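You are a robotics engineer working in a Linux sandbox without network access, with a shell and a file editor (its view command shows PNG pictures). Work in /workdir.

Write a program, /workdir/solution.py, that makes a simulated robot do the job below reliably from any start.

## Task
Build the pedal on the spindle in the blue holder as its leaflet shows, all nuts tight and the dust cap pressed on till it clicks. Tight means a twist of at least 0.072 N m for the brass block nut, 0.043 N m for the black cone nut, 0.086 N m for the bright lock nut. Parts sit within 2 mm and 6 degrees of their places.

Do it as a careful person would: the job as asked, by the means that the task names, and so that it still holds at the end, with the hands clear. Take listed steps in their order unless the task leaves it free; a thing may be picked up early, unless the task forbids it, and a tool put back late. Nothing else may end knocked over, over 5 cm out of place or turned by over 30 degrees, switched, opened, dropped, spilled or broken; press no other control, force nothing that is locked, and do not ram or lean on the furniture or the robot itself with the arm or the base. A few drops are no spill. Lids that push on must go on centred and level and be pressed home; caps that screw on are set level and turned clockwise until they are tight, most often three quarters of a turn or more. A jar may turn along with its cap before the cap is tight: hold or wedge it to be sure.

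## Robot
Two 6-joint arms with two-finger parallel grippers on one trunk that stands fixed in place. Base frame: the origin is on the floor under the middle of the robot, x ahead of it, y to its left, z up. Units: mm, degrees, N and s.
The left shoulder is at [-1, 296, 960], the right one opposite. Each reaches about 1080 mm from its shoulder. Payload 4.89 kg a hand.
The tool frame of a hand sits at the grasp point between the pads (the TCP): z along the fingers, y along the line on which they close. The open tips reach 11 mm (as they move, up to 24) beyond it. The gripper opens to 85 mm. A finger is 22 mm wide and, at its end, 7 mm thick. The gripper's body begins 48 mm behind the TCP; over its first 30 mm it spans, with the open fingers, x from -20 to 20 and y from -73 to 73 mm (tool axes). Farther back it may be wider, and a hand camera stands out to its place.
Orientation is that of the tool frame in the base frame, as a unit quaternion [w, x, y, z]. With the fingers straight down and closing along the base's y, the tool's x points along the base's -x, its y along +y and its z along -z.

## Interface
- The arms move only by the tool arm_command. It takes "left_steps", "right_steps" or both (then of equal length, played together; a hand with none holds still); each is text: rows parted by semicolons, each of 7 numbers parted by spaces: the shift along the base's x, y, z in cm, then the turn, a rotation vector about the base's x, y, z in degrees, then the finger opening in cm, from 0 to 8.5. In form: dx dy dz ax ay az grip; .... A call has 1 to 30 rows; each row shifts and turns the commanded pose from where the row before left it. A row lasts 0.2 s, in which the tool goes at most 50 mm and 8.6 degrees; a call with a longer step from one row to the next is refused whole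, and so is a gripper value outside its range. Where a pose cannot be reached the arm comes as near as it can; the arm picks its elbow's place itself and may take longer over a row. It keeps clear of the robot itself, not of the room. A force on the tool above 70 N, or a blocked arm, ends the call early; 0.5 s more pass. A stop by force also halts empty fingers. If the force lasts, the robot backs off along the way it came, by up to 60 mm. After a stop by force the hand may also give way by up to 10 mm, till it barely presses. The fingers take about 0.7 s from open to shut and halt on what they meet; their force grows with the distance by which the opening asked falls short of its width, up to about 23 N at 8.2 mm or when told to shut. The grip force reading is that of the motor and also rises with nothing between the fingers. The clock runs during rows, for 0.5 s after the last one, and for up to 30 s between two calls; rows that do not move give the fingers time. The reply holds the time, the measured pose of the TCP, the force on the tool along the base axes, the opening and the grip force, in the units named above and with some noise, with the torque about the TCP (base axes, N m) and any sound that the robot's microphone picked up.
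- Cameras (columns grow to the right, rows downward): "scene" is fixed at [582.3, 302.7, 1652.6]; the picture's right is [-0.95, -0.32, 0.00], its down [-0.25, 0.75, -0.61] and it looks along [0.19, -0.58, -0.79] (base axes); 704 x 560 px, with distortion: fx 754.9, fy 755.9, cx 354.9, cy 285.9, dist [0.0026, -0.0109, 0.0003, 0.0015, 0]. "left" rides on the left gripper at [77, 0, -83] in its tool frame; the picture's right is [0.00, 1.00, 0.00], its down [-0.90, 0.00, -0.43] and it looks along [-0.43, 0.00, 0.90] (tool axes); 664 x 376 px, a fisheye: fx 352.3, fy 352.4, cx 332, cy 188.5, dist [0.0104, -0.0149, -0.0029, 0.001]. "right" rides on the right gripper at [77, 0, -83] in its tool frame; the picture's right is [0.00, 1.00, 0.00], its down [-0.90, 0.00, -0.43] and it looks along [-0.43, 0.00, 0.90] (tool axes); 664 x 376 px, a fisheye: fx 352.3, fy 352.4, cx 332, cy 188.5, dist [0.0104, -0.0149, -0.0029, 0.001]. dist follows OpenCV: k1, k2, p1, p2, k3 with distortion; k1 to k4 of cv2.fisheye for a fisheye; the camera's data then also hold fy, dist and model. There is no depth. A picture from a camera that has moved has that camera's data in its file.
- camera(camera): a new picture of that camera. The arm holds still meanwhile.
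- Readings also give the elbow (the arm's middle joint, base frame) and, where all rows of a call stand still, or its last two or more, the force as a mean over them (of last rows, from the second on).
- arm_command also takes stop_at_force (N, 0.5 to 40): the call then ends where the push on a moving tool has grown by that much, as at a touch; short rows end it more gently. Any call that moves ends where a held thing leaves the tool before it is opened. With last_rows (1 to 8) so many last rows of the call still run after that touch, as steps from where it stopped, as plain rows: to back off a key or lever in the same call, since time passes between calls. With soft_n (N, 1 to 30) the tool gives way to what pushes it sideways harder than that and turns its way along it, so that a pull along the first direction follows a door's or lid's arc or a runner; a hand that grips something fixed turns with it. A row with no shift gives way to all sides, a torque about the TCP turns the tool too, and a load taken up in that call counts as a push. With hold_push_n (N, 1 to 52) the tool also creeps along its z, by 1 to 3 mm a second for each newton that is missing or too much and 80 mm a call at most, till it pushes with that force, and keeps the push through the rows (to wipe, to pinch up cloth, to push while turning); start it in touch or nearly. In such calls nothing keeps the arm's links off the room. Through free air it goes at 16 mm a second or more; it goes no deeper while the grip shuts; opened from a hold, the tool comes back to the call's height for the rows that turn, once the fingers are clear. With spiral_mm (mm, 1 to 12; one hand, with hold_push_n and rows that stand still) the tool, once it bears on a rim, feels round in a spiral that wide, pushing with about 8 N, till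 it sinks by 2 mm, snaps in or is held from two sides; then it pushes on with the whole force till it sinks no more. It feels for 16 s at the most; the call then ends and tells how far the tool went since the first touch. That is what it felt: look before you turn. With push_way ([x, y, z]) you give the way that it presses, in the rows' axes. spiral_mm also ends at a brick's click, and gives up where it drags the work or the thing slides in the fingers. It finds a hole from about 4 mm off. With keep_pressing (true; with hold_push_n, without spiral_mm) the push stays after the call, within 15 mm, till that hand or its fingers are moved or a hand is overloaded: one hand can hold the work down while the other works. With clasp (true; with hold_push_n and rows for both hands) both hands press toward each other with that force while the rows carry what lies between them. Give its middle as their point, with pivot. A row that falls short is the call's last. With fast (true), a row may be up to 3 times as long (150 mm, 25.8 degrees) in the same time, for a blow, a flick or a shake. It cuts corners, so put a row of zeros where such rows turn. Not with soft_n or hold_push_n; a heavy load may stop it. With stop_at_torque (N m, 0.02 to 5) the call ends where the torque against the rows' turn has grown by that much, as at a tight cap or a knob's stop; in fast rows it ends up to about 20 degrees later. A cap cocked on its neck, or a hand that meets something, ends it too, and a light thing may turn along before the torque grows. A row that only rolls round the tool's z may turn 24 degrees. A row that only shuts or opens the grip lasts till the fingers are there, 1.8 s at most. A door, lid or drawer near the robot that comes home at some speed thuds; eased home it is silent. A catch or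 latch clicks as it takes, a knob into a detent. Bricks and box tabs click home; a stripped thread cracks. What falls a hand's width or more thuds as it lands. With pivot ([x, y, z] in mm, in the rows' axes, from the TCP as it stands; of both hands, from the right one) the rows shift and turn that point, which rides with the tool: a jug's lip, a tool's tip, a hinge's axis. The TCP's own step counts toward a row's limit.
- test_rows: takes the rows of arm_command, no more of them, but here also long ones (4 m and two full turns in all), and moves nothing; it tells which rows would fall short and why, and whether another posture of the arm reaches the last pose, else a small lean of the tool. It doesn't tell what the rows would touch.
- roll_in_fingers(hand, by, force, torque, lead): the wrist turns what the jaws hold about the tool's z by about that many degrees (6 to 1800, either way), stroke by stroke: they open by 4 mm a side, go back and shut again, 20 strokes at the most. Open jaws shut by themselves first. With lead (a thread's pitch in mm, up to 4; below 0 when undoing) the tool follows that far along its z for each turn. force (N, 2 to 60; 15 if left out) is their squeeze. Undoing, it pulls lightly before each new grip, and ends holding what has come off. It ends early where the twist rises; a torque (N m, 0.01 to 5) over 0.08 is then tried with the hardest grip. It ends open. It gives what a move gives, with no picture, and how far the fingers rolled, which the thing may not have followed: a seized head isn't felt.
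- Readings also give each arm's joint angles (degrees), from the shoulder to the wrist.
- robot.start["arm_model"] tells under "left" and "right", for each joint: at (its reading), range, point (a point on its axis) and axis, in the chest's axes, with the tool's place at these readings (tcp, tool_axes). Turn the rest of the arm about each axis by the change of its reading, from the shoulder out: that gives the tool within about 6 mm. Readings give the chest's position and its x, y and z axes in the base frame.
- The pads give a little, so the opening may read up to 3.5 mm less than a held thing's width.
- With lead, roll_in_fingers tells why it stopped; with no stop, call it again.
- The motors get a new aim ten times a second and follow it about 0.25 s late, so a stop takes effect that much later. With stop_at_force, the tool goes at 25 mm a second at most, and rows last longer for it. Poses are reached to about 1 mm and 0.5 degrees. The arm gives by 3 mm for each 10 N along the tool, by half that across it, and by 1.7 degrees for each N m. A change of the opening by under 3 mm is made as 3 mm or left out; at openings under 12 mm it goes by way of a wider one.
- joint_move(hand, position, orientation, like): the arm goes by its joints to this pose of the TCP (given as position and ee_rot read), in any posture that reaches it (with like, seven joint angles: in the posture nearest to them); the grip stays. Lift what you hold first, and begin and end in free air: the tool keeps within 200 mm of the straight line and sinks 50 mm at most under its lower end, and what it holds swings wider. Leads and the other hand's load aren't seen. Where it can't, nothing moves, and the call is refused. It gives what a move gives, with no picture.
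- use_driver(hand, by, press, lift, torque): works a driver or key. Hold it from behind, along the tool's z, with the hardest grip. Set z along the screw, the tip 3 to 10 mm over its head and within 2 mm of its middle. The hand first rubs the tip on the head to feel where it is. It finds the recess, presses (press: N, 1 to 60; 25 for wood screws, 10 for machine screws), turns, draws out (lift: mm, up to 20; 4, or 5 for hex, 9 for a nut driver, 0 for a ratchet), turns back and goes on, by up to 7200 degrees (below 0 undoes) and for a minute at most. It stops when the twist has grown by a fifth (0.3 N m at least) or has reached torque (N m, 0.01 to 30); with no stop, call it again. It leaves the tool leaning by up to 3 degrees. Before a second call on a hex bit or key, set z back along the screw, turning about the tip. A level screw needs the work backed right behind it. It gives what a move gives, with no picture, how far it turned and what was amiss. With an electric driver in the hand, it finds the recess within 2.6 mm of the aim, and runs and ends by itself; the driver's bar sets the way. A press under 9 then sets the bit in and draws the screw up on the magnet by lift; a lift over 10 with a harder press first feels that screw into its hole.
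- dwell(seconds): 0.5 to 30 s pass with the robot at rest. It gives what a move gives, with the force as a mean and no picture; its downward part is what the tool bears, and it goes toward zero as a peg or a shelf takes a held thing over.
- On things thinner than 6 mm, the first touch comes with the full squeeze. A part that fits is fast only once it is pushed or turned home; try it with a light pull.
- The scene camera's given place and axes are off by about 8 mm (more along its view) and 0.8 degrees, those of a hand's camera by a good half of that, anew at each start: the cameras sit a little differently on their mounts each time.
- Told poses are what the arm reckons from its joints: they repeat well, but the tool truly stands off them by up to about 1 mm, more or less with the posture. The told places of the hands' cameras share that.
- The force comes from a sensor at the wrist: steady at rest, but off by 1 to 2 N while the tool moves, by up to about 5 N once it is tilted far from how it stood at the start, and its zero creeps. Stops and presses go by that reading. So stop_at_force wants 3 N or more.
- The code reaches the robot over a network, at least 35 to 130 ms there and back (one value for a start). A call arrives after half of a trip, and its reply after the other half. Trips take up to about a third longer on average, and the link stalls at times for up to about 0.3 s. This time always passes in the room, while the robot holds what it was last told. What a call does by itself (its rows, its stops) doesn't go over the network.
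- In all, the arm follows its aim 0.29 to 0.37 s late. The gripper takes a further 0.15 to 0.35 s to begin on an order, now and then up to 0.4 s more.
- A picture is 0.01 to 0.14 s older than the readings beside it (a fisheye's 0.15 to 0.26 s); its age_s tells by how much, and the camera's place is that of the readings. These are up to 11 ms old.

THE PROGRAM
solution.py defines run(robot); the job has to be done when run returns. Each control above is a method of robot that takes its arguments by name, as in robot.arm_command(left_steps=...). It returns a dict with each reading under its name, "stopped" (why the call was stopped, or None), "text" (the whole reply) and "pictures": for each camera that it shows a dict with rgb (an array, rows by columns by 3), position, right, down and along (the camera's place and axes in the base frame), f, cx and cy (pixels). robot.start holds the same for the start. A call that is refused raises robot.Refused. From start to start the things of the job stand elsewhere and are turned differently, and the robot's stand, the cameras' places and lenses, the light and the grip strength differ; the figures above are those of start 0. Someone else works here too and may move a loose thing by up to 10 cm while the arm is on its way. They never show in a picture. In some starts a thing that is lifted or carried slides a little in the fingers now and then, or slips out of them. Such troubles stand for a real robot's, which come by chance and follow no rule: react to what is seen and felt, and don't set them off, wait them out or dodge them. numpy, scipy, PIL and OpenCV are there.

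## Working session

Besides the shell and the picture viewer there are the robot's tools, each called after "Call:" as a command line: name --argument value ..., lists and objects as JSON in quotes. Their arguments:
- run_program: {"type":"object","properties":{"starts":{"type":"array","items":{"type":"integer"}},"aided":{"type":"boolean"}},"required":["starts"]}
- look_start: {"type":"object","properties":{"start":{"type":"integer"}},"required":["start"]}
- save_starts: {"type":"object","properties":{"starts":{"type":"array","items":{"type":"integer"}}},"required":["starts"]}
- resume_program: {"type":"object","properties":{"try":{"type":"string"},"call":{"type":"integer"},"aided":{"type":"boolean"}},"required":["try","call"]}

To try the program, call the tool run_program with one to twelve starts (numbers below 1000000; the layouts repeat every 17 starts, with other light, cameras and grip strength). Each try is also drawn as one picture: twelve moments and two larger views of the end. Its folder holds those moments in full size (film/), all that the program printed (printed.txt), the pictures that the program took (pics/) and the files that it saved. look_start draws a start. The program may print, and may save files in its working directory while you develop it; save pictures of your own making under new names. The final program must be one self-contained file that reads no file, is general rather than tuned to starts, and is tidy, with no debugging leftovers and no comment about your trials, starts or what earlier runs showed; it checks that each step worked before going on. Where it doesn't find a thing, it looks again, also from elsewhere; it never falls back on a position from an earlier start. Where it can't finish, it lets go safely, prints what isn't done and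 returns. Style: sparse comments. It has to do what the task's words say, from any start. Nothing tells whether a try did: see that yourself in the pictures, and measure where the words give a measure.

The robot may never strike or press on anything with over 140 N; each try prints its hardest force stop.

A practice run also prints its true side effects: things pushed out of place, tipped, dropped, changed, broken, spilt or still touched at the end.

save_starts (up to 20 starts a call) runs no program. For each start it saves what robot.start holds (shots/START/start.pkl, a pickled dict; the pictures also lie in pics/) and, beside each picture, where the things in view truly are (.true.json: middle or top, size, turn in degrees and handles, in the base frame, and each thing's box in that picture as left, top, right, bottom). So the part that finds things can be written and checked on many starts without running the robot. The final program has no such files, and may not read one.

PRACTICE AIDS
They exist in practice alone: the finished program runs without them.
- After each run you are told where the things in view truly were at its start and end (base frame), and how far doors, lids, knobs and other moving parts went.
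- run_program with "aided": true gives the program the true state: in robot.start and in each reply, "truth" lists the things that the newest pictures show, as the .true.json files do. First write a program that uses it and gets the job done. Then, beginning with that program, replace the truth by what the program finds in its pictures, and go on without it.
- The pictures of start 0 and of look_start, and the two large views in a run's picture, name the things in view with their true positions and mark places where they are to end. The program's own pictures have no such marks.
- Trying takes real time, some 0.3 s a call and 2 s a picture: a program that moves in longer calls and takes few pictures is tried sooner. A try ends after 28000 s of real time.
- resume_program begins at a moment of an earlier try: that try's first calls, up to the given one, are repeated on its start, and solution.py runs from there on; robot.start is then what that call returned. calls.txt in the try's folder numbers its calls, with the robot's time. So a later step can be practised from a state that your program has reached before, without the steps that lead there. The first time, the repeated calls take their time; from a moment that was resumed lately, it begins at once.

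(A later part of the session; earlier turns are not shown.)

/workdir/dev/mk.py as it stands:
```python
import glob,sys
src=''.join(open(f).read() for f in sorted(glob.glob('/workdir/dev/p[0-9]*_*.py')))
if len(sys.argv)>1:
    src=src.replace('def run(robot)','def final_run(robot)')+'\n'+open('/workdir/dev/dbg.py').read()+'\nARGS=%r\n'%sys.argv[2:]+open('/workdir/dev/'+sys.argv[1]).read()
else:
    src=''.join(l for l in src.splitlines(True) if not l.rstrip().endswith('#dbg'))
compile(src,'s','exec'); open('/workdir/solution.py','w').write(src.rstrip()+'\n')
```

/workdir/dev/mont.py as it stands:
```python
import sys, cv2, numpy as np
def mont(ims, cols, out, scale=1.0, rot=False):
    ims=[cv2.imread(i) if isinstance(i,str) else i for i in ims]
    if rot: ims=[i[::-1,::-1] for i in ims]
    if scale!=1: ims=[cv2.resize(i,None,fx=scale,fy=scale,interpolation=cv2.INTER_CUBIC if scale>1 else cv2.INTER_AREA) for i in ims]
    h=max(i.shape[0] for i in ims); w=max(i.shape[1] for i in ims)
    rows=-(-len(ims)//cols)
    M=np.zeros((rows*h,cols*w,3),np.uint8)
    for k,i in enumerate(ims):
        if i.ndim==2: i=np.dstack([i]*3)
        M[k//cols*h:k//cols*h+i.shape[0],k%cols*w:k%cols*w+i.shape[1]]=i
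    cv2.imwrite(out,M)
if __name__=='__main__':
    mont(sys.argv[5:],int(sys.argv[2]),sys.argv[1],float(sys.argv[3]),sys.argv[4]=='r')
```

```bash
cd /workdir/dev; cat /tmp/pb.txt | cut -c1-520; free -m; (time timeout 400 python t_plan.py 12) 2>&1 | cut -c1-520; cat /tmp/pa.txt | cut -c1-520
```

```text
9 35s 
10 27s 
11 38s 
               total        used        free      shared  buff/cache   available
Mem:            3984         398        3496          13         326        3586
Swap:              0           0           0

real	0m0.460s
user	0m0.445s
sys	0m0.028s
0 44s pre tread block [-108 w24.6 x26 d-6 l35] put(-230,44)179>179^0 | block@0 [-34 w21.6 x-10 d-5 l35] put(-229,44)0>0^0 [0 w24.6 x0 d-5 l0]
```

```bash
cd /workdir/dev; cat dv.py | head -30; ls cache | tr '\n' ' '; python t_plan.py 12; echo rc $?
```

```text
import pickle, glob, json, sys, os, time
for f in sorted(glob.glob('/workdir/dev/p[0-9]*_*.py')): exec(compile(open(f).read(), f, 'exec'))
exec(compile(open('/workdir/dev/dbg.py').read(),'dbg.py','exec'))
from mont import mont
np.set_printoptions(precision=2, suppress=True, linewidth=170, legacy="1.25")
def truth(start):
    T={}
    for c in ['scene','left','right']:
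        for t in json.load(open(f'/workdir/shots/{start%17}/pics/000_{c}.true.json'))['things']:
            T[(t['name'],tuple(t['centre']))]=t
    return list(T.values())
def raw_survey(start):
    D=pickle.load(open(sorted(glob.glob(f'/workdir/runs/*_start{start}/survey.pkl'))[-1],'rb'))
    V=[View(v['pic'],v['w']) for v in D['views']]
    M=np.array([inv(pose(v['p'],v['R']))@w.told for v,w in zip(D['views'],V)])
    told=pose(M[:,:3,3].mean(0),Rot.from_matrix(M[:,:3,:3]).mean().as_matrix())
    return V,told,D
def mv_mount(start):
    fn=f'/workdir/dev/cache/mv{start}.pkl'; os.makedirs('/workdir/dev/cache',exist_ok=True)
    V,told,D=raw_survey(start)
    if not os.path.exists(fn):
        for v in V: v.mount(told,told)
        m=matched_rays(V); tools=np.array([v.tool for v in V])
        mk=lambda x: pose(told[:3,3]+x[:3],turn(x[3:6])@told[:3,:3])
        x=np.zeros(6)
        for lim,fs in ((20,2),(3,.4)):
            k=abs(epipolar_errors(tools@mk(x),m))<lim; mm=[c[k] for c in m]
            x=least_squares(lambda x: np.r_[epipolar_errors(tools@mk(x),mm),x[:3]/5,x[3:]/.5],x,loss='cauchy',f_scale=fs).x
        print(start,x,np.median(abs(epipolar_errors(tools@mk(x),mm))).round(2),k.sum())
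        pickle.dump((mk(x),mm),open(fn,'wb'))
mv0.pkl mv1.pkl mv10.pkl mv11.pkl mv12.pkl mv13.pkl mv14.pkl mv15.pkl mv16.pkl mv2.pkl mv3.pkl mv4.pkl mv5.pkl mv6.pkl mv7.pkl mv8.pkl mv9.pkl scene0.pkl scene1.pkl scene10.pkl scene11.pkl scene14.pkl scene15.pkl scene16.pkl scene2.pkl scene4.pkl scene5.pkl scene7.pkl scene8.pkl scene9.pkl site0.pkl site1.pkl site10.pkl site11.pkl site14.pkl site15.pkl site16.pkl site2.pkl site4.pkl site5.pkl site6.pkl site7.pkl site8.pkl site9.pkl world0.pkl world1.pkl world10.pkl world11.pkl world14.pkl world15.pkl world16.pkl world2.pkl world4.pkl world5.pkl world7.pkl world8.pkl world9.pkl rc 1
```

```bash
cd /workdir/dev; timeout 560 python t_plan.py 14 15 16 8 7 5 4 2 > /tmp/pb.txt 2>&1; cat /tmp/pa.txt /tmp/pb.txt | cut -c1-520
```

```text
0 44s pre tread block [-108 w24.6 x26 d-6 l35] put(-230,44)179>179^0 | block@0 [-34 w21.6 x-10 d-5 l35] put(-229,44)0>0^0 [0 w24.6 x0 d-5 l0]
1 178s pre tread block !NONE | block@87 DRAG l0 [-57 w24.6 x-18 d-12 l35] d2
2 42s 
14 41s pre tread block [-137 w24.6 x-17 d15 l48] put(-229,269)179>179^0 | frame@94 [59 w57.6 x-13 d5 l36] put(-274,-44)1>0^0 [0 w57.6 x0 d-11 l0]
15 28s pre tread block [61 w24.6 x0 d9 l22] put(-230,270)1>0^-0 | pre dust cap [-89 w25.8 x-3 d9 l0] put(-275,90)23>0^0
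16 35s frame@98 [-88 w57.6 x-15 d3 l11] put(-229,269)16>14^0 [-4 w57.6 x-1 d-1 l10]
8 58s pre tread block [111 w21.6 x16 d9 l22] put(-230,180)179>179^0 | frame@89 [-67 w5.6 x-0 d2 l24] put(-185,-45)0>0^0 [0 w57.6 x0 d-11 l0]
7 29s 
5 47s pre tread block [67 w24.6 x14 d-10 l22] put(-230,45)0>0^0 | frame@69 [59 w57.6 x9 d4 l13] put(-230,225)0>0^0 [0 w57.6 x0 d-11 l0]
4 34s frame@91 [31 w57.6 x-11 d7 l60]
2 44s 
```

```bash
cd /workdir/dev; cat p2_cam.py p3_shapes.py
```

```text
# ---------------------------------------------------------------- the hand camera

def pad_tip(opening):
    """How far the fingertips reach beyond the tool point at an opening."""
    return np.sqrt(57.1 ** 2 - (opening / 2 - 6.3) ** 2) - 33.25


class View:
    """One picture of the fisheye hand camera."""

    def __init__(self, picture, opening, cast=0):
        u, _, vt = np.linalg.svd(np.array([picture['right'], picture['down'], picture['along']], float).T)
        self.told = pose(picture['position'], u @ vt)
        self.T = self.told
        self.picture, self.rgb, self.opening = picture, np.asarray(picture['rgb']), opening
        self.f = np.float32([picture['f'], picture.get('fy', picture['f'])])
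        self.middle = np.float32([picture['cx'], picture['cy']])
        self.k = np.float32(picture['dist'])
        self.tool, self.changed = None, 1.0
        self.free = self.open = np.ones(self.rgb.shape[:2], np.float32)
        red, green, blue = np.log(self.soft() + 8).transpose(2, 0, 1)
        self.colour = np.dstack([(red + green + blue) / 3, red - blue, green - (red + blue) / 2]) - cast

    def soft(self):
        return cv2.GaussianBlur(self.rgb.astype(np.float32), (0, 0), 0.6)

    def slopes(self):
        soft = self.soft()
        level = 32 * (cv2.GaussianBlur(soft, (0, 0), 4) + 25)
        return cv2.Scharr(soft, -1, 1, 0) / level, cv2.Scharr(soft, -1, 0, 1) / level

    @property
    def eye(self):
        return self.T[:3, 3]

    def bend(self, t):
        t2, k = t * t, self.k
        return 1 + t2 * (k[0] + t2 * (k[1] + t2 * (k[2] + t2 * k[3])))

    def local_px(self, q):
        r = np.sqrt(q[..., 0] ** 2 + q[..., 1] ** 2) + 1e-9
        t = np.minimum(np.arctan2(r, q[..., 2]), 1.4)
        return q[..., :2] * (t * self.bend(t) / r)[..., None] * self.f + self.middle

    def px(self, P):
        P = np.asarray(P)
        T = self.T.astype(np.float32) if P.dtype == np.float32 else self.T
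        return self.local_px((P - T[:3, 3]) @ T[:3, :3])

    def local_ray(self, uv):
        a = (np.asarray(uv, float) - self.middle) / self.f
        t = d = norm(a) + 1e-12
        for _ in range(5):
            t = d / self.bend(t)
        return np.concatenate([a * (np.sin(t) / d)[..., None], np.cos(t)[..., None]], -1)

    def ray(self, uv):
        return self.local_ray(uv) @ self.T[:3, :3].T

    def at_height(self, uv, z):
        d = self.ray(uv)
        return self.eye + d * ((z - self.eye[2]) / d[..., 2])[..., None]

    def mount(self, told_mount, true_mount):
        """Places the camera by its calibrated mount and masks the fingers."""
        self.tool = self.told @ inv(told_mount)
        self.T = self.tool @ true_mount
        self.free = np.zeros(self.rgb.shape[:2], np.float32)
        self.free[2:-2, 2:-2] = 1
        half, tip = self.opening / 2, pad_tip(self.opening)
        for side in (-1, 1):
            for x, ys, zs in ((11.5, (half - 0.3, half + 7.5), (tip - 38, tip + 0.5)),
                              (9, (half + 6, half + 13), (tip - 45, tip - 4)),
                              (21, (half - 1, half + 34), (tip - 70, tip - 39))):
                corners = grid(np.linspace(-x, x, 3), side * np.array(ys), np.linspace(*zs, 4)).reshape(-1, 3)
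                outline = cv2.convexHull(np.round(self.px(place(self.tool, corners))).astype(np.int32))
                cv2.fillConvexPoly(self.free, outline, 0)
        self.free = self.open = cv2.erode(self.free, np.ones((3, 3), np.uint8))
        return self

    def compare(self, old, height, known):
        """Marks what has changed since an older picture from the same place, leaving out the known points."""
        ray = self.ray(grid(*map(np.arange, self.free.shape))[..., ::-1])
        uv = old.px(self.eye + ray * (self.eye[2] - height) / np.maximum(-ray[..., 2:], 0.1))
        before, kernel = sample(old.colour, uv), np.ones((3, 3), np.uint8)
        now = self.colour - np.median((self.colour - before)[::4, ::4], (0, 1))
        more, less = np.maximum(now - cv2.dilate(before, kernel), 0), np.maximum(cv2.erode(before, kernel) - now, 0)
        self.changed = np.clip((more @ np.float32([0.3, 2, 2]) + less @ np.float32([1, 2, 2]) - 0.04) / 0.1, 0, 1)
        self.open = self.free * cv2.erode(sample(old.free, uv), kernel)
        for u, v in np.unique(np.round(self.px(known) / 2).astype(int), axis=0) * 2:
            cv2.circle(self.open, (int(u), int(v)), 4, 0, -1)
        return self


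def seen(views, P):
    """Brightness, warmth and greenness at places P in each view; NaN where a view doesn't show them."""
    found = []
    for view in views:
        uv = view.px(P)
        found.append(np.where(sample(view.free, uv)[..., None] > 0.9, sample(view.colour, uv), np.float32('nan')))
    return np.array(found)


def share(views, cue, P):
    """The share of the views that show a cue, which was not there before, at places P."""
    total = sum(sample(np.dstack([cue(v) * v.changed * v.open, v.open]).astype(np.float32), v.px(P.astype(np.float32))) for v in views)
    return total[..., 0] / (total[..., 1] + 0.5)


def mosaic(views, P):
    """The median of what the views show at places P."""
    stack = np.sort(seen(views, P), 0)
    count = np.isfinite(stack).sum(0, keepdims=True)
    return np.take_along_axis(stack, np.maximum(count - 1, 0) // 2, 0)[0]


def matched_rays(views):
    """Rays to features that pairs of nearby views share: first views, second views and both rays."""
    sift, matcher = cv2.SIFT_create(900, contrastThreshold=0.025), cv2.BFMatcher()
    features = []
    for v in views:
        mask = cv2.erode(v.free, np.ones((21, 21), np.uint8)).astype(np.uint8)
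        points, descriptors = sift.detectAndCompute(cv2.cvtColor(v.rgb, cv2.COLOR_RGB2GRAY), mask)
        features.append((v.local_ray(np.reshape([p.pt for p in points], (-1, 2)) - 0.25), descriptors))
    found = []
    for i, j in itertools.combinations(range(len(views)), 2):
        if min(len(features[i][0]), len(features[j][0])) > 10 and 40 < norm(views[i].eye - views[j].eye) < 260:
            good = [a for a, b in matcher.knnMatch(features[i][1], features[j][1], 2) if a.distance < 0.7 * b.distance]
            for m in sorted(good, key=lambda m: m.distance)[:60]:
                found.append((i, j, features[i][0][m.queryIdx], features[j][0][m.trainIdx]))
    return [np.array(column) for column in zip(*found)]


def epipolar_errors(cameras, matches):
    i, j, a, b = matches
    a, b = np.einsum('nij,nj->ni', cameras[i, :3, :3], a), np.einsum('nij,nj->ni', cameras[j, :3, :3], b)
    baseline = unit(cameras[j, :3, 3] - cameras[i, :3, 3])
    across = np.hypot(norm(np.cross(a, baseline)), norm(np.cross(b, baseline)))
    return 350 * np.sum(np.cross(a, b) * baseline, -1) / across


def calibrate(views, told):
    """The camera's true place on the hand, from features seen in several views."""
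    matches, tools = matched_rays(views), np.array([v.tool for v in views])
    if len(matches) < 4 or len(matches[0]) < 100:
        raise Failed('the pictures have too few features to calibrate the camera')
    mount = lambda x: pose(told[:3, 3] + x[:3], turn(x[3:]) @ told[:3, :3])
    x = np.zeros(6)
    for limit, scale in ((20, 2), (3, 0.4)):
        keep = abs(epipolar_errors(tools @ mount(x), matches)) < limit
        good = [column[keep] for column in matches]
        x = least_squares(lambda x: np.r_[epipolar_errors(tools @ mount(x), good), x[:3] / 5, x[3:] / 0.5], x,
                          loss='cauchy', f_scale=scale).x
    return mount(x)


# ---------------------------------------------------------------- shapes

def polygon_distance(q, corners):
    """Signed distance of points (..., 2) from a polygon, negative inside."""
    x, y = q[..., 0], q[..., 1]
    nearest, inside = np.full(x.shape, 1e12), np.zeros(x.shape, bool)
    for (ax, ay), (bx, by) in zip(corners, np.roll(corners, -1, 0)):
        ex, ey, dx, dy = bx - ax, by - ay, x - ax, y - ay
        t = np.clip((dx * ex + dy * ey) / (ex * ex + ey * ey), 0, 1)
        nearest = np.minimum(nearest, (dx - t * ex) ** 2 + (dy - t * ey) ** 2)
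        if ey:
            inside ^= ((ay > y) != (by > y)) & (dx < dy * ex / ey)
    return np.where(inside, -1, 1) * np.sqrt(nearest)


def extruded(flat, height):
    return np.minimum(np.maximum(flat, height), 0) + np.hypot(np.maximum(flat, 0), np.maximum(height, 0))


def segment(a, b, spacing):
    """Points along a straight edge, each with its direction."""
    a, b = np.asarray(a, float), np.asarray(b, float)
    count = max(1, int(round(norm(b - a) / spacing)))
    s = (np.arange(count)[:, None] + 0.5) / count
    return np.hstack([a + s * (b - a), np.tile(unit(b - a), (count, 1))])


def circle(radius, z, spacing, at=(0, 0)):
    count = max(12, int(2 * np.pi * radius / spacing))
    t = np.arange(count) * 2 * np.pi / count
    return np.column_stack([at[0] + radius * np.cos(t), at[1] + radius * np.sin(t), z + 0 * t, -np.sin(t), np.cos(t), 0 * t])


class Lathe:
    """A solid turned about an upright axis, from its closed (radius, height) profile."""

    def __init__(self, profile, at=(0, 0)):
        self.profile, self.at = np.array(profile, float), np.array(at, float)
        self.section = self.profile - (self.profile[:, :1] == 0) * [20, 0]
        radius, heights = self.profile[:, 0].max(), self.profile[:, 1]
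        self.bounds = np.array([[*(self.at - radius), heights.min()], [*(self.at + radius), heights.max()]])

    def distance(self, P):
        return polygon_distance(np.stack([norm(P[..., :2] - self.at), P[..., 2]], -1), self.section)

    def edges(self, eye, spacing):
        out = [circle(r, z, spacing, self.at) for r, z in self.profile if r > 0]
        offset = eye[:2] - self.at
        for (r0, z0), (r1, z1) in zip(self.profile, np.roll(self.profile, -1, 0)):
            if r0 > 0 and z1 - z0 > 1.2:
                grazing = (r0 + (r1 - r0) * (eye[2] - z0) / (z1 - z0)) / (norm(offset) + 1e-6)
                if abs(grazing) < 0.9:
                    for t in np.radians(bearing(offset)) + np.array([-1, 1]) * np.arccos(grazing):
                        way = np.array([np.cos(t), np.sin(t)])
                        out.append(segment([*(self.at + r0 * way), z0], [*(self.at + r1 * way), z1], spacing))
        return np.vstack(out)


class Prism:
    """An upright solid from its outline, with round holes (x, y, radius)."""

    def __init__(self, outline, z0, z1, holes=()):
        self.outline, self.z0, self.z1, self.holes = np.array(outline, float), z0, z1, holes
        self.bounds = np.array([[*self.outline.min(0), z0], [*self.outline.max(0), z1]])
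        self.known = {}

    def distance(self, P):
        flat = polygon_distance(P, self.outline)
        for x, y, radius in self.holes:
            flat = np.maximum(flat, radius - np.hypot(P[..., 0] - x, P[..., 1] - y))
        return extruded(flat, np.maximum(self.z0 - P[..., 2], P[..., 2] - self.z1))

    def edges(self, eye, spacing):
        if spacing not in self.known:
            after, before = np.roll(self.outline, -1, 0), np.roll(self.outline, 1, 0)
            out = []
            for z in (self.z0, self.z1):
                out += [segment([*a, z], [*b, z], spacing) for a, b in zip(self.outline, after)]
                out += [circle(radius, z, spacing, (x, y)) for x, y, radius in self.holes]
            sharp = angle_between(after - self.outline, self.outline - before) > 40
            out += [segment([*a, self.z0], [*a, self.z1], spacing) for a in self.outline[sharp]]
            self.known[spacing] = np.vstack(out)
        return self.known[spacing]


class Loft:
    """A convex solid through level outlines (corners, height) with equally many corners."""

    def __init__(self, *levels):
        self.rings = np.array([np.column_stack([corners, np.full(len(corners), z)]) for corners, z in levels])
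        corners = self.rings.reshape(-1, 3)
        self.planes = np.unique(ConvexHull(corners).equations.round(4), axis=0)
        self.bounds = np.array([corners.min(0), corners.max(0)])
        self.known = {}

    def distance(self, P):
        return (P @ self.planes[:, :3].T + self.planes[:, 3]).max(-1)

    def edges(self, eye, spacing):
        if spacing not in self.known:
            ends = [(self.rings, np.roll(self.rings, -1, 1)), (self.rings[:-1], self.rings[1:])]
            self.known[spacing] = np.vstack([segment(a, b, spacing) for first, second in ends
                                             for a, b in zip(first.reshape(-1, 3), second.reshape(-1, 3))])
        return self.known[spacing]


class Shape:
    def __init__(self, *solids):
        self.solids = solids
        self.bounds = np.array([np.min([s.bounds[0] for s in solids], 0), np.max([s.bounds[1] for s in solids], 0)])
        self.size = self.bounds[1] - self.bounds[0]
        self.middle = self.bounds.mean(0)

    def __add__(self, other):
        return Shape(*self.solids, *other.solids)

    def distance(self, P, limit=30.0):
        """Signed distance of points from the shape, cut off at limit."""
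        out = np.full(P.shape[:-1], limit)
        for solid in self.solids:
            near = ((P > solid.bounds[0] - limit) & (P < solid.bounds[1] + limit)).all(-1)
            if near.any():
                out[near] = np.minimum(out[near], solid.distance(P[near]))
        return out

    def hides(self, P, eye):
        steps = np.r_[0.4, 0.9, 1.5, 2.2, 3, 4, 5.2, 6.5, np.arange(8, min(norm(self.size) + 10, 150), 2.5)]
        return (self.distance(P[:, None] + steps[:, None] * unit(eye - P)[:, None], 0.0) < -0.12).any(1)

    def edges(self, eye, spacing):
        """The edge points seen from eye, and their directions."""
        found = np.vstack([s.edges(eye, spacing) for s in self.solids])
        found = found[~self.hides(found[:, :3], eye)]
        return found[:, :3], found[:, 3:]

    def skin(self):
        """Points on the surface, a few millimetres apart."""
        found = []
        for solid in self.solids:
            size = solid.bounds[1] - solid.bounds[0]
            step = np.clip(np.sort(size)[1] / 20, 2, 4)
            P = grid(*[np.linspace(a, b, int(np.ceil((b - a) / step)) + 1) for a, b in solid.bounds.T]).reshape(-1, 3)
            P = P[abs(solid.distance(P)) < step / 2]
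            slope = np.stack([solid.distance(P + 0.05 * a) - solid.distance(P - 0.05 * a) for a in np.eye(3)], -1)
            found.append(P - unit(slope) * solid.distance(P)[:, None])
        return np.vstack(found)

    def rim(self):
        """The points that can touch level ground."""
        P = np.vstack([solid.edges(1000 * Z, 1.5)[:, :3] for solid in self.solids])
        return P[ConvexHull(P).vertices]

    def tumbles(self):
        ways = np.vstack([np.eye(3), -np.eye(3), sphere(4000)])
        tree, height = cKDTree(ways), ((self.rim - self.skin.mean(0)) @ ways.T).max(0)
        near = tree.query(ways, 12)[1]
        end = near[np.arange(len(ways)), height[near].argmin(1)]
        for _ in range(7):
            end = end[end]
        return tree, ways[end]

    def settled(self, down):
        """Which of its own directions ends up downward when the shape is let go on the ground with down so."""
        tree, ends = self.tumbles
        return ends[tree.query(down)[1]]


def rod(radius, z0, z1, at=(0, 0)):
    return Lathe([(0, z0), (radius, z0), (radius, z1), (0, z1)], at)


def tube(inner, outer, z0, z1, at=(0, 0)):
    return Lathe([(inner, z0), (outer, z0), (outer, z1), (inner, z1)], at)


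def box(x, y, z0, z1, at=(0, 0)):
    return Prism(np.array([(-1, -1), (1, -1), (1, 1), (-1, 1)]) * [x / 2, y / 2] + at, z0, z1)


def chamfered(x, y, cut):
    quarter = np.array([(x / 2, y / 2 - cut), (x / 2 - cut, y / 2)])
    return np.vstack([quarter, quarter[::-1] * [-1, 1], -quarter, quarter[::-1] * [1, -1]])


def arc(radius, first, last, count, at=(0, 0)):
    t = np.radians(np.linspace(first, last, count))
    return at + radius * np.column_stack([np.cos(t), np.sin(t)])


def hexagon(flats):
    return arc(flats / np.sqrt(3), 0, 300, 6)


# ---------------------------------------------------------------- fitting shapes to pictures

def edge_profiles(view, uv, normal, offsets):
    """How much of an edge lies across each point's normal, at each offset."""
    places = uv[:, None] + offsets[:, None] * normal[:, None]
    gx, gy = (sample(slope, places) for slope in view.slopes)
    nx, ny = normal[:, 0, None, None], normal[:, 1, None, None]
    across, along = norm(gx * nx + gy * ny), norm(gx * ny - gy * nx)
    strength = np.maximum(across - 0.8 * along - 0.012, 0)
    peak = across / (ndimage.maximum_filter1d(across, 5, axis=1) + 1e-6)
    return strength / (strength + 0.04) * peak ** 6


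def projected(view, P, D):
    """Pixel places of edge points, their normals, and how a shift of a point moves it along its normal."""
    uv = view.px(P)
    slope = np.stack([view.px(P + 0.1 * axis) - uv for axis in np.eye(3)], -1) * 10
    along = np.einsum('nij,nj->ni', slope, D)
    normal = unit(along)[:, ::-1] * [1, -1]
    return uv, normal, np.einsum('ni,nij->nj', normal, slope)


def evidence(shape, T, views, reach, spacing, others=(), masked=True):
    """Edge profiles of a placed shape in all views, with their response to its shift (mm) and turn (degrees)."""
    offsets = np.arange(-reach, reach + 0.25, 0.5)
    profiles, responses = [np.zeros((0, len(offsets)))], [np.zeros((0, 6))]
    for view in views:
        P, D = shape.edges(place(inv(T), view.eye), spacing)
        P, D = place(T, P), D @ T[:3, :3].T
        uv, normal, shift = projected(view, P, D)
        keep = sample(view.free if masked else np.ones_like(view.free), uv) > 0.9
        for other, at in others:
            keep[keep] = ~other.hides(place(inv(at), P[keep]), place(inv(at), view.eye))
        if keep.any():
            profiles.append(edge_profiles(view, uv[keep], normal[keep], offsets))
            responses.append(np.hstack([shift, np.cross(P - place(T, shape.middle), shift) * np.pi / 180])[keep])
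    return np.vstack(profiles), np.vstack(responses)


def climb(profiles, J, starts, widths, prior=1.0):
    """Mean-shift ascent from each start, over ever finer blurs; returns the ends and their scores."""
    x, rows, middle = np.array(starts, float), np.arange(len(profiles)), (profiles.shape[1] - 1) / 2

    def at(table):
        index = np.clip(middle + 2 * x @ J.T, 0, 2 * middle - 1e-6)
        low = index.astype(int)
        return table[rows, low] + (index - low) * (table[rows, low + 1] - table[rows, low])

    for width in widths:
        density = ndimage.gaussian_filter1d(profiles, 2 * width, axis=1, mode='constant') * width
        slope = ndimage.gaussian_filter1d(profiles, 2 * width, axis=1, mode='constant', order=1) * 2 * width ** 3
        for _ in range(6):
            H = np.einsum('kn,ni,nj->kij', at(density), J, J, optimize=True) + prior * width ** 2 * np.eye(J.shape[1])
            x += 1.4 * np.linalg.solve(H, (at(slope) @ J - prior * width ** 2 * x)[..., None])[..., 0]
    return x, at(ndimage.maximum_filter1d(profiles, 3, axis=1)).mean(1)


def freedom(shifts=(), turns=()):
    """The ways a fit may move, as columns: shift vectors (mm) and turn vectors (degrees) of a likely size."""
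    return np.array([[*s, 0, 0, 0] for s in shifts] + [[0, 0, 0, *t] for t in turns], float).T


def upright_freedom(xy, z=0.0, yaw=0.0, lean=0.0):
    return freedom([xy * X, xy * Y] + [z * Z] * bool(z), [yaw * Z] * bool(yaw) + [lean * X, lean * Y] * bool(lean))


def fit(shape, T, views, ways, spacing=2.0, rounds=2, tries=24, **options):
    """The pose near T whose edges match the pictures best, and a score from 0 to 1."""
    rng, score = np.random.default_rng(0), 0.0
    for number in range(rounds + 1):
        last = number == rounds
        scale = 0.5 ** number
        distance = min(norm(v.eye - T[:3, 3]) for v in views)
        spread = max(norm(ways[:3].T).max(), norm(ways[3:].T).max() * norm(shape.size) / 115) * scale * 350 / distance
        profiles, J = evidence(shape, T, views, 4 if last else int(np.clip(2.5 * spread + 3, 5, 30)), spacing, **options)
        if len(profiles) < 12:
            return T, 0.0
        starts = rng.normal(size=(1 if last else tries, ways.shape[1])) * scale
        starts[0] = 0
        widths = [0.9, 0.6] if last else [w for w in (4, 2.5) if w < spread / 1.5] + [1.5, 0.9]
        ends, scores = climb(profiles, J @ ways, starts, widths)
        best = np.argmax(scores - 0.002 * np.sum(ends ** 2, 1))
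        move, score = ways @ ends[best], scores[best]
        T = pose(place(T, shape.middle) + move[:3], turn(move[3:]) @ T[:3, :3]) @ pose(-shape.middle)
    return T, score
```

```bash
cd /workdir/dev; cat p4_kit.py p5_scene.py p6_loose.py; python mk.py; python -m pyflakes ../solution.py 2>&1 | head; wc ../solution.py; grep -n "print(" ../solution.py
```

```text
# ---------------------------------------------------------------- the kit (each part's z runs up its bore from its underside)

BOLT = 26.0
_half = np.vstack([arc(10, -90, 90, 9, (BOLT, 0)), arc(14, 45.6, 134.4, 7)])
PLATE_OUTLINE = np.vstack([_half, -_half])
SEAL = Shape(tube(7.5, 11, 0, 4))
CAGE = Shape(tube(4.8, 8.4, 0, 3.6))
CUP_PROFILE = np.array([(8.6, 0), (11, 0), (11, 1.8), (9.4, 1.8), (9.4, 6.1), (5.9, 6.1), (5.9, 11), (4.8, 11), (4.8, 4.6), (8.6, 4.6)])
LOWER_CUP = Shape(Lathe(CUP_PROFILE))
UPPER_CUP = Shape(Lathe(CUP_PROFILE[::-1] * [1, -1] + [0, 11]))
WASHER = Shape(tube(3.9, 8, 0, 2))
BRASS_NUT = Shape(Prism(hexagon(11), 0, 8, [(0, 0, 2.8)]))
CONE_NUT = Shape(Prism(hexagon(13), 0, 9, [(0, 0, 3.8)]))
LOCK_NUT = Shape(Prism(hexagon(12), 0, 6, [(0, 0, 3.7)]))
BARREL = Shape(tube(6.5, 8, 0, 80))
CAP = Shape(Lathe([(11.6, 0), (12.9, 0), (12.9, 17.5), (11.4, 22.7), (0, 24.3), (0, 23), (10.5, 21.5), (11.6, 17.5)]))
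PLATE = Shape(Prism(PLATE_OUTLINE, 0, 2.6, [(0, 0, 9.9), (BOLT, 0, 3), (-BOLT, 0, 3)]))
FRAME = Shape(Prism(PLATE_OUTLINE, 2.4, 5, [(0, 0, 9.9)]),
              *[solid for x in (-BOLT, BOLT)
                for solid in (rod(4, 0, 2.4, (x, 0)), box(5.6, 5.6, 5, 80, (x, 0)), rod(2.5, 80, 99.5, (x, 0)))])
BOLT_TIPS = {side: Shape(rod(1.65, 99.4, 99.5, (side * BOLT, 0))) for side in (-1, 1)}
BOLT_TIPS[0] = BOLT_TIPS[-1] + BOLT_TIPS[1]
BLOCK = Shape(Loft((chamfered(16.8, 18, 2), 0), (chamfered(21, 24.4, 2.8), 6.8),
                   (chamfered(21, 24.4, 2.8), 74.8), (chamfered(16.8, 18, 2), 81.6)))

ROUND = (SEAL, CAGE, LOWER_CUP, UPPER_CUP, WASHER, BARREL, CAP)
NUTS = (BRASS_NUT, CONE_NUT, LOCK_NUT)
TALL = (FRAME, BARREL, BLOCK, CAP)
REVERSIBLE = (SEAL, CAGE, WASHER, BARREL, BLOCK, PLATE) + NUTS

SHOULDER, SPINDLE_TOP = 118.6, 146.0
SPINDLE = Shape(Lathe([(0, 25), (11.4, 25), (11.4, 29.4), (6.9, 29.4), (6.9, 33.2), (4.2, 33.2), (4.2, SHOULDER),
                       (3.5, SHOULDER), (3.5, SPINDLE_TOP - 1), (2.6, SPINDLE_TOP), (0, SPINDLE_TOP)]))
SPINDLE_TIP = Shape(rod(2.6, SPINDLE_TOP - 0.1, SPINDLE_TOP))
HOLDER_BLOCK = Shape(box(94.6, 58.4, 0, 25))
HOLDER = SPINDLE + HOLDER_BLOCK + Shape(*[box(17.8, 34.4, 0, 5, (x, 0)) for x in (-56.2, 56.2)],
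                                        *[rod(4.5, 5, 7, (x, 0)) for x in (-57, 57)],
                                        *[rod(2.1, 25, 37, (x, y)) for x in (-28, 28) for y in (-13.2, 13.2)])
BOARD = Shape(box(260, 180, 0, 9))

# Each board's stands, and the parts on them: name, shape and place on the board.
SMALL_BOARD_PARTS = [('dust seal', SEAL, pose([-95, -64, 17])), ('ball cage', CAGE, pose([-95, 1, 17])),
                     ('ball cage', CAGE, pose([30, 65, 17])), ('lower cup', LOWER_CUP, pose([-32, -64, 17])),
                     ('upper cup', UPPER_CUP, pose([-32, 1, 13])), ('washer', WASHER, pose([30, -65, 17])),
                     ('cone nut', CONE_NUT, pose([30, 0, 17], rz(90))), ('lock nut', LOCK_NUT, pose([95, -55, 17], rz(90)))]
SMALL_BOARD_STANDS = Shape(*[rod(radius, 9, T[2, 3], T[:2, 3])
                             for (_, _, T), radius in zip(SMALL_BOARD_PARTS, (9.5, 7, 7, 10, 5.5, 5.5, 5.5, 5.5))])
LARGE_BOARD_PARTS = [('barrel', BARREL, pose([-44, -61.3, 12])), ('end plate', PLATE, pose([27, 34.7, 18], rz(90))),
                     ('brass nut', BRASS_NUT, pose([-99, 65.7, 17], rz(90))), ('brass nut', BRASS_NUT, pose([-99, 5.7, 17], rz(90)))]
LARGE_BOARD_STANDS = Shape(*[rod(10, 9, 12, (x, -61.3)) for x in (-44, 21, 100)], *[rod(2.6, 12, 28, (x, -61.3)) for x in (21, 100)],
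                           *[box(32, 6, 9, 18, (x, y)) for x in (27, 98) for y in (18.3, 51.8)],
                           *[rod(5, 9, 17, (-99, y)) for y in (5.7, 65.7)])
BOARDS = [(SMALL_BOARD_STANDS, SMALL_BOARD_PARTS), (LARGE_BOARD_STANDS, LARGE_BOARD_PARTS)]
LEAFLET_LEAN = 30.0


# ---------------------------------------------------------------- finding the bench

def level_grid(T, xs, ys, z=0.0):
    return place(T, grid(xs, ys, [z])[:, :, 0])


def find_table_height(views):
    heights = np.arange(600, 900, 6.0)
    spread = []
    for z in heights:
        stack = seen(views, level_grid(pose(), np.arange(450, 900, 8), np.arange(-550, 0, 8), z))[..., 0]
        stack = stack[:, np.isfinite(stack).all(0)]
        stack -= stack.mean(1, keepdims=True)
        spread.append(np.minimum(stack.std(0), 0.15).mean() if stack.shape[1] > 300 else 1)
    return heights[np.argmin(spread)] - 4


def colour_cast(views, table):
    """What to take off the colours so that the table's wood has its usual ones."""
    colour = mosaic(views, level_grid(pose(), np.arange(450, 900, 8), np.arange(-550, 0, 8), table))
    return np.float32([0, np.nanpercentile(colour[..., 1], 60) - 0.33, np.nanpercentile(colour[..., 2], 25) - 0.012])


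def find_holder(views, table):
    """Rough places of blue things on the table that have the holder's size, the likeliest first."""
    step = 3.0
    P = level_grid(pose(), np.arange(300, 1150, step), np.arange(-800, 400, step), table + 20)
    warmth = np.nan_to_num(mosaic(views, P)[..., 1], nan=0.1)
    labels, count = ndimage.label(ndimage.binary_opening(ndimage.binary_closing(warmth < -0.08, iterations=2), iterations=2))
    found = []
    for label in range(1, count + 1):
        blob = labels == label
        if 2500 < blob.sum() * step ** 2 < 13000:
            around = ndimage.binary_dilation(blob, iterations=8) & ~ndimage.binary_dilation(blob, iterations=3)
            centre, (a, b), angle = cv2.minAreaRect(P[blob][:, :2].astype(np.float32))
            misfit = abs(max(a, b) - 125) + 2 * abs(min(a, b) - 62) + 100 * np.mean(warmth[around] < 0.15)
            found.append((misfit, pose([*centre, table], rz(90 + wrap(angle - 90 * (a > b), 180)))))
    return [T for misfit, T in sorted(found, key=lambda item: item[0]) if misfit < 100]


def nearest_views(views, point, count):
    showing = [v for v in views if sample(v.free, v.px(point)) > 0.9]
    return sorted(showing, key=lambda v: norm(v.eye - point))[:count]


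def find_boards(views, site):
    """The two boards next to the holder: (stands, parts, pose) of each."""
    step = 3.0
    axis = np.arange(-480, 481, step)
    colour = np.nan_to_num(mosaic(views, level_grid(site, axis, axis, 9)))
    table = np.median(colour[abs(axis + 270) < 60][:, abs(axis) < 200].reshape(-1, 3), 0)
    pale = np.clip((colour[..., 2] - table[2] - 0.012) / 0.025, 0, 1) * (colour[..., 1] > 0.08)
    peaks, middle = [], (len(axis) - 1) / 2
    for yaw in range(-90, 90, 3):
        turned = cv2.warpAffine(pale, cv2.getRotationMatrix2D((middle, middle), -yaw, 1), pale.shape)
        inner, outer = cv2.blur(turned, (59, 85)), cv2.blur(turned, (67, 93))
        match = inner - (outer * 67 * 93 - inner * 59 * 85) / (67 * 93 - 59 * 85)
        for i, j in np.argwhere((match == ndimage.maximum_filter(match, 41)) & (match > 0.3)):
            peaks.append((match[i, j], site @ pose(R=rz(yaw)) @ pose([axis[i], axis[j], 0])))
    places = []
    for _, T in sorted(peaks, key=lambda peak: -peak[0]):
        if norm(T[:3, 3] - site[:3, 3]) < 380 and all(norm(T[:3, 3] - other[:3, 3]) > 170 for other in places):
            places.append(T)
    options = [T @ pose(R=rz(yaw)) for T in places[:3] for yaw in (0, 180)]
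    found = []
    for stands, parts in BOARDS:
        spots = np.array([place(at, shape.middle) for _, shape, at in parts])
        ring = np.column_stack([arc(24, 0, 315, 8), np.zeros(8)])
        patch = np.column_stack([arc(4, 0, 300, 6), np.zeros(6)])
        marks = [np.nan_to_num(abs(mosaic(views, place(T, spots[:, None] + patch))[..., :2]
                                   - np.median(mosaic(views, place(T, spots[:, None] + ring)), 1)[:, None, :2])).sum(-1).mean(1)
                 for T in options]
        quality = [np.minimum(mark, 0.3).mean() for mark in marks]
        if not options or max(quality) < 0.15:
            return None
        T = options[int(np.argmax(quality))]
        T, score = fit(BOARD, T, nearest_views(views, T[:3, 3], 8), upright_freedom(4, 1, 2), spacing=8)
        found.append((stands, parts, shifted(T, Z * (site[2, 3] - T[2, 3]))))
    return found


def find_wall(views, site, side):
    """How far from the holder the table ends at a green wall on that side (1 left, -1 right), if it does."""
    out = np.arange(100, 600, 2.0)
    colour = np.nan_to_num(mosaic(views, level_grid(site, np.arange(-150, 150, 10), side * out)))
    wood = np.median(colour[..., 1], 0) > 0.15
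    green = ndimage.binary_opening(~wood & (np.median(colour[..., 2], 0) > 0.05), iterations=10)
    return out[wood & (out < out[green].min())].max() if green.any() and wood.any() else None


def find_leaflets(views, site):
    """Points on the faces and ends of the wedge-shaped leaflets behind the holder."""
    ahead, across = np.arange(100, 330, 2.0), np.arange(-400, 600, 5.0)
    colour = np.nan_to_num(mosaic(views, level_grid(site, ahead, across)))
    white = (abs(colour[..., 1] - 0.03) < 0.1) & (colour[..., 0] > np.median(colour[:20, :, 0]) - 0.05) & (colour[..., 2] < 0.04)
    white = ndimage.binary_opening(white, np.ones((3, 9)))
    foot = ndimage.grey_opening(np.where(white.any(0), ahead[white.argmax(0)], 999), 13)
    stands = foot < min(foot.min() + 45, 999)
    feet, ends = np.column_stack([foot, across, 0 * foot]), stands & ~ndimage.binary_erosion(stands)
    slope = np.arange(0, 330, 5.0)[:, None] * (turn(Y * LEAFLET_LEAN) @ Z)
    side = np.array([(x, 0, z) for x, _, top in slope[::2] for z in np.arange(3, top, 6)])
    return place(site, np.vstack([(feet[which, None] + face).reshape(-1, 3) for which, face in ((stands, slope), (ends, side))]))


# ---------------------------------------------------------------- finding loose parts

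def grey_cue(view):
    brightness, warmth, _ = view.colour.transpose(2, 0, 1)
    return np.clip((0.26 - warmth) / 0.08, 0, 1) * (warmth > -0.1) * np.clip((5.3 - brightness) / 0.4, 0, 1)


def thin_cue(view, size=27):
    soft = cv2.GaussianBlur(view.rgb, (0, 0), 0.8)
    d = np.log(soft + 8.0) - np.log(cv2.medianBlur(soft, size) + 8.0)
    return cv2.GaussianBlur(np.clip((abs(d.mean(-1)) + 2 * abs(d[..., 0] - d[..., 2]) - 0.08) / 0.15, 0, 1), (0, 0), 1.5)


class Volume:
    """For each small cell of a box on the table, how much more the views show a cue there than around it."""
    STEP = 3.0

    def __init__(self, views, cue, surround, low, high):
        self.low = np.asarray(low, float)
        self.P = grid(*[np.arange(a, b, self.STEP) for a, b in zip(low, high)]).astype(np.float32)
        shown = np.concatenate([share(views, cue, slab) for slab in np.array_split(self.P, 3)])
        inner = np.maximum(shown - 0.8 * ndimage.gaussian_filter(shown, surround / self.STEP), 0)[1:-1, 1:-1, 1:-1]
        self.value = np.pad(inner, 1)

    def index(self, P):
        index = np.rint((P - self.low) / self.STEP).astype(np.int32)
        return tuple(np.clip(index[..., k], 0, n - 1) for k, n in enumerate(self.value.shape))

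    def erase(self, points, cells=1):
        mask = np.zeros(self.value.shape, bool)
        mask[self.index(points)] = True
        self.value[ndimage.binary_dilation(mask, iterations=cells)] = 0

    def seeds(self, count):
        soft = ndimage.gaussian_filter(self.value, 0.8)
        ridge = sum(soft == ndimage.maximum_filter1d(soft, 5, axis) for axis in range(3)) >= 2
        return self.P[ridge][np.argsort(-soft[ridge])[:count]]

    def match(self, poses, inside, outside=None):
        """How well the cue fills the inside points and not the outside ones, for things that rest on the bench."""
        at = lambda points: points @ poses[..., :3, :3].swapaxes(-1, -2) + poses[..., None, :3, 3]
        score = np.sqrt(self.value[self.index(at(inside))]).mean(-1)
        if outside is None:
            return score
        lowest = at(inside)[..., 2].min(-1) - self.low[2]
        return score - 0.7 * self.value[self.index(at(outside))].mean(-1) - 0.02 * np.maximum(abs(lowest - 9) - 8, 0)

    def rods(self, length, count):
        """Poses whose z runs along the best straight stretches."""
        ways = sphere(1200)[:600]
        seeds, steps = self.seeds(3000), np.linspace(-0.5, 0.5, 9)[:, None, None] * length
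        scores = np.array([np.sqrt(self.value[self.index(seeds + steps * way)]).mean(0) for way in ways])
        best = [pose(seeds[i], swing(Z, ways[scores[:, i].argmax()])) for i in np.argsort(-scores.max(0))[:count * 8]]
        return np.array(distinct(best, 0 * Z, 11, count))

    def settle(self, poses, inside, outside, count):
        """Improves poses by a random local search; returns the best distinct ones."""
        rng, middle = np.random.default_rng(0), inside.mean(0)
        for size in (5, 4, 3, 2, 1.5, 1):
            moves = np.tile(np.eye(4), (120, 1, 1))
            moves[1:, :3, :3] = turn(rng.normal(size=(119, 3)) * size * 0.8)
            moves[1:, :3, 3] = rng.normal(size=(119, 3)) * size * [0.5, 0.5, 1.6] + middle - moves[1:, :3, :3] @ middle
            tries = poses[:, None] @ moves
            scores = self.match(tries, inside, outside)
            poses = tries[np.arange(len(poses)), scores.argmax(1)]
        return distinct(poses[np.argsort(-scores.max(1))], middle, 24, count)


def distinct(poses, middle, gap, count):
    found, places = [], np.zeros((0, 3))
    for T in poses:
        if len(found) < count and (norm(places - place(T, middle)) > gap).all():
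            found.append(T)
            places = np.vstack([places, place(T, middle)])
    return found


def rings(radius, heights, count=6):
    return np.array([[*xy, z] for z in heights for xy in arc(radius, 0, 360 - 360 / count, count)])


def end_for_end(shape):
    return pose(2 * shape.middle * Z, turn(180 * X))


def block_guesses(volume, count):
    inside, outside = rings(7, np.linspace(4, 78, 7), 4), np.vstack([rings(20, (15, 41, 67)), rings(5, (-8, 90), 4)])
    return [[T @ pose(R=rz(roll)) for roll in (0, 30, 60, 90, 120, 150)]
            for T in volume.settle(volume.rods(70, 100) @ pose(-41 * Z), inside, outside, count)]


def cap_guesses(volume, count):
    inside, outside = rings(7, (-7, 0, 7), 4), np.vstack([rings(21, (0, 8)), rings(7, (22, 30), 3)])
    starts = np.array([pose(p) for p in volume.seeds(2000)])
    found = distinct(starts[np.argsort(-volume.match(starts, inside, outside))][:300], 0 * Z, 20, count)
    leans = [np.eye(3), turn(180 * X)] + [rz(yaw) @ turn(90 * X) for yaw in range(0, 360, 30)]
    return [[T @ pose(R=R) @ pose(-CAP.middle) for R in leans] for T in found]


def frame_guesses(volume, count):
    bolts = grid([-BOLT, BOLT], [0], np.linspace(8, 96, 12)).reshape(2, -1, 3)
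    inside = np.vstack([*bolts, grid([-32, -16, 16, 32], [-6, 6], [2]).reshape(-1, 3)])
    outside = grid([-BOLT, BOLT], [0], [-14, 112]).reshape(-1, 3)
    rolls = np.array([pose(R=rz(roll)) @ flip @ pose([BOLT, 0, -z]) for roll in range(0, 360, 5)
                      for flip in (np.eye(4), pose(R=turn(180 * X))) for z in (38, 52, 66)])
    tries = volume.rods(75, 150)[:, None] @ rolls
    scores = np.minimum(*[volume.match(tries, bolt) for bolt in bolts]) + volume.match(tries, inside, outside)
    order = np.argsort(-scores.max(1))[:50]
    found = volume.settle(tries[order, scores.argmax(1)[order]], inside, outside, count)
    return [[T @ way @ pose(z * Z) for way in (np.eye(4), end_for_end(FRAME)) for z in (-6, 0, 6)] for T in found]


def resting(shape, R):
    """The pose with rotation R in which a part stands on level ground, its middle over the origin."""
    return pose([*-(R @ shape.middle)[:2], -(shape.rim @ R.T)[:, 2].min()], R)


def resting_turns(shape):
    """The ways in which a dropped part may come to lie."""
    flat = [rz(yaw) for yaw in (range(0, 180, 10) if shape is PLATE else (0, 20, 40) if shape in NUTS else (0,))]
    if shape in (LOWER_CUP, UPPER_CUP, CAP):
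        return flat + [turn(180 * X)] + [rz(yaw) @ swing(shape.settled(Y), -Z) for yaw in range(0, 360, 30)]
    if shape is BARREL or shape in NUTS:
        return flat + [rz(yaw) @ turn(90 * X) for yaw in range(0, 180, 10 if shape is BARREL else 30)]
    return flat


def tipped_turns(shape):
    """The ways in which a small part may lean on the edge of something."""
    return [turn(28 * (rz(yaw) @ X)) @ R for R in resting_turns(shape)[:3] for yaw in range(0, 360, 60) if abs(R[2, 2]) > 0.99]


def dropped_guesses(shape, views, world, count):
    """Poses of a small part at the spots where the bench has changed most in its outline, each lot with that match."""
    step = 2.0
    P = level_grid(world.site, np.arange(-440, 360, step), np.arange(-400, 500, step))
    P[..., 2] = world.support(P) + min(shape.size[2] * 0.7, 8)
    cue = share(views, lambda view: thin_cue(view, 55) * (view.colour[..., 1] > -0.12), P).astype(np.float32)
    rests = [pose(R=world.site[:3, :3]) @ resting(shape, R) for R in resting_turns(shape)]
    matches = []
    for rest in rests:
        inside = np.zeros((61, 61), np.uint8)
        outline = (place(rest, shape.rim) @ world.site[:3, :3])[:, 1::-1] / step + 30
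        cv2.fillConvexPoly(inside, cv2.convexHull(np.round(outline).astype(np.int32)), 1)
        around = ndimage.binary_dilation(inside, iterations=6) & ~ndimage.binary_dilation(inside, iterations=2)
        matches.append(cv2.filter2D(cue, -1, (inside / inside.sum() - around / around.sum()).astype(np.float32)))
    matches = np.array(matches)
    best = matches.max(0)
    peaks = np.argwhere((best == ndimage.maximum_filter(best, 11)) & (best > 0.06))
    guesses = []
    for i, j in sorted(peaks, key=lambda peak: -best[tuple(peak)])[:count]:
        likely = np.argsort(-matches[:, i, j])[:3 if shape in (PLATE, BARREL) else None]
        guesses.append((best[i, j], [shifted(rests[k], [*P[i, j, :2], world.support(P[i, j])]) for k in likely]))
    return guesses


def any_freedom(shape, T, shift, angle):
    spin = [T[:3, 2] * angle * 2] * (shape not in ROUND)
    return freedom(shift * np.eye(3), [T[:3, 0] * angle, T[:3, 1] * angle] + spin)


def fineness(shape):
    return 2.2 if shape in TALL else 1.1


def best_fit(shape, guesses, views, shift, angle, others=()):
    views = nearest_views(views, place(guesses[0], shape.middle), 6)
    if not views:
        return guesses[0], 0.0
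    fits = [fit(shape, T, views, any_freedom(shape, T, shift, angle), spacing=1.6 * fineness(shape), rounds=1, tries=12, others=others) for T in guesses]
    T = max(fits, key=lambda found: found[1])[0]
    return fit(shape, T, views, any_freedom(shape, T, shift / 2, angle / 2), spacing=1.15 * fineness(shape), rounds=1, others=others)


python3.13: No module named pyflakes
  2217  14618 114051 ../solution.py
1973:            print('The %s lies %.1f mm high' % (part.name, high))
2052:            print('The %s may not be home: it held %.3f N m, %.1f mm above its place' % (nut.name, max(twists), high))
2159:                print('Trying again:', trouble)
2214:        print('The pedal is built.')
2216:        print('Stopped: %s. Not done: %s.' % (trouble, ', '.join(step.name for step in left)))
```

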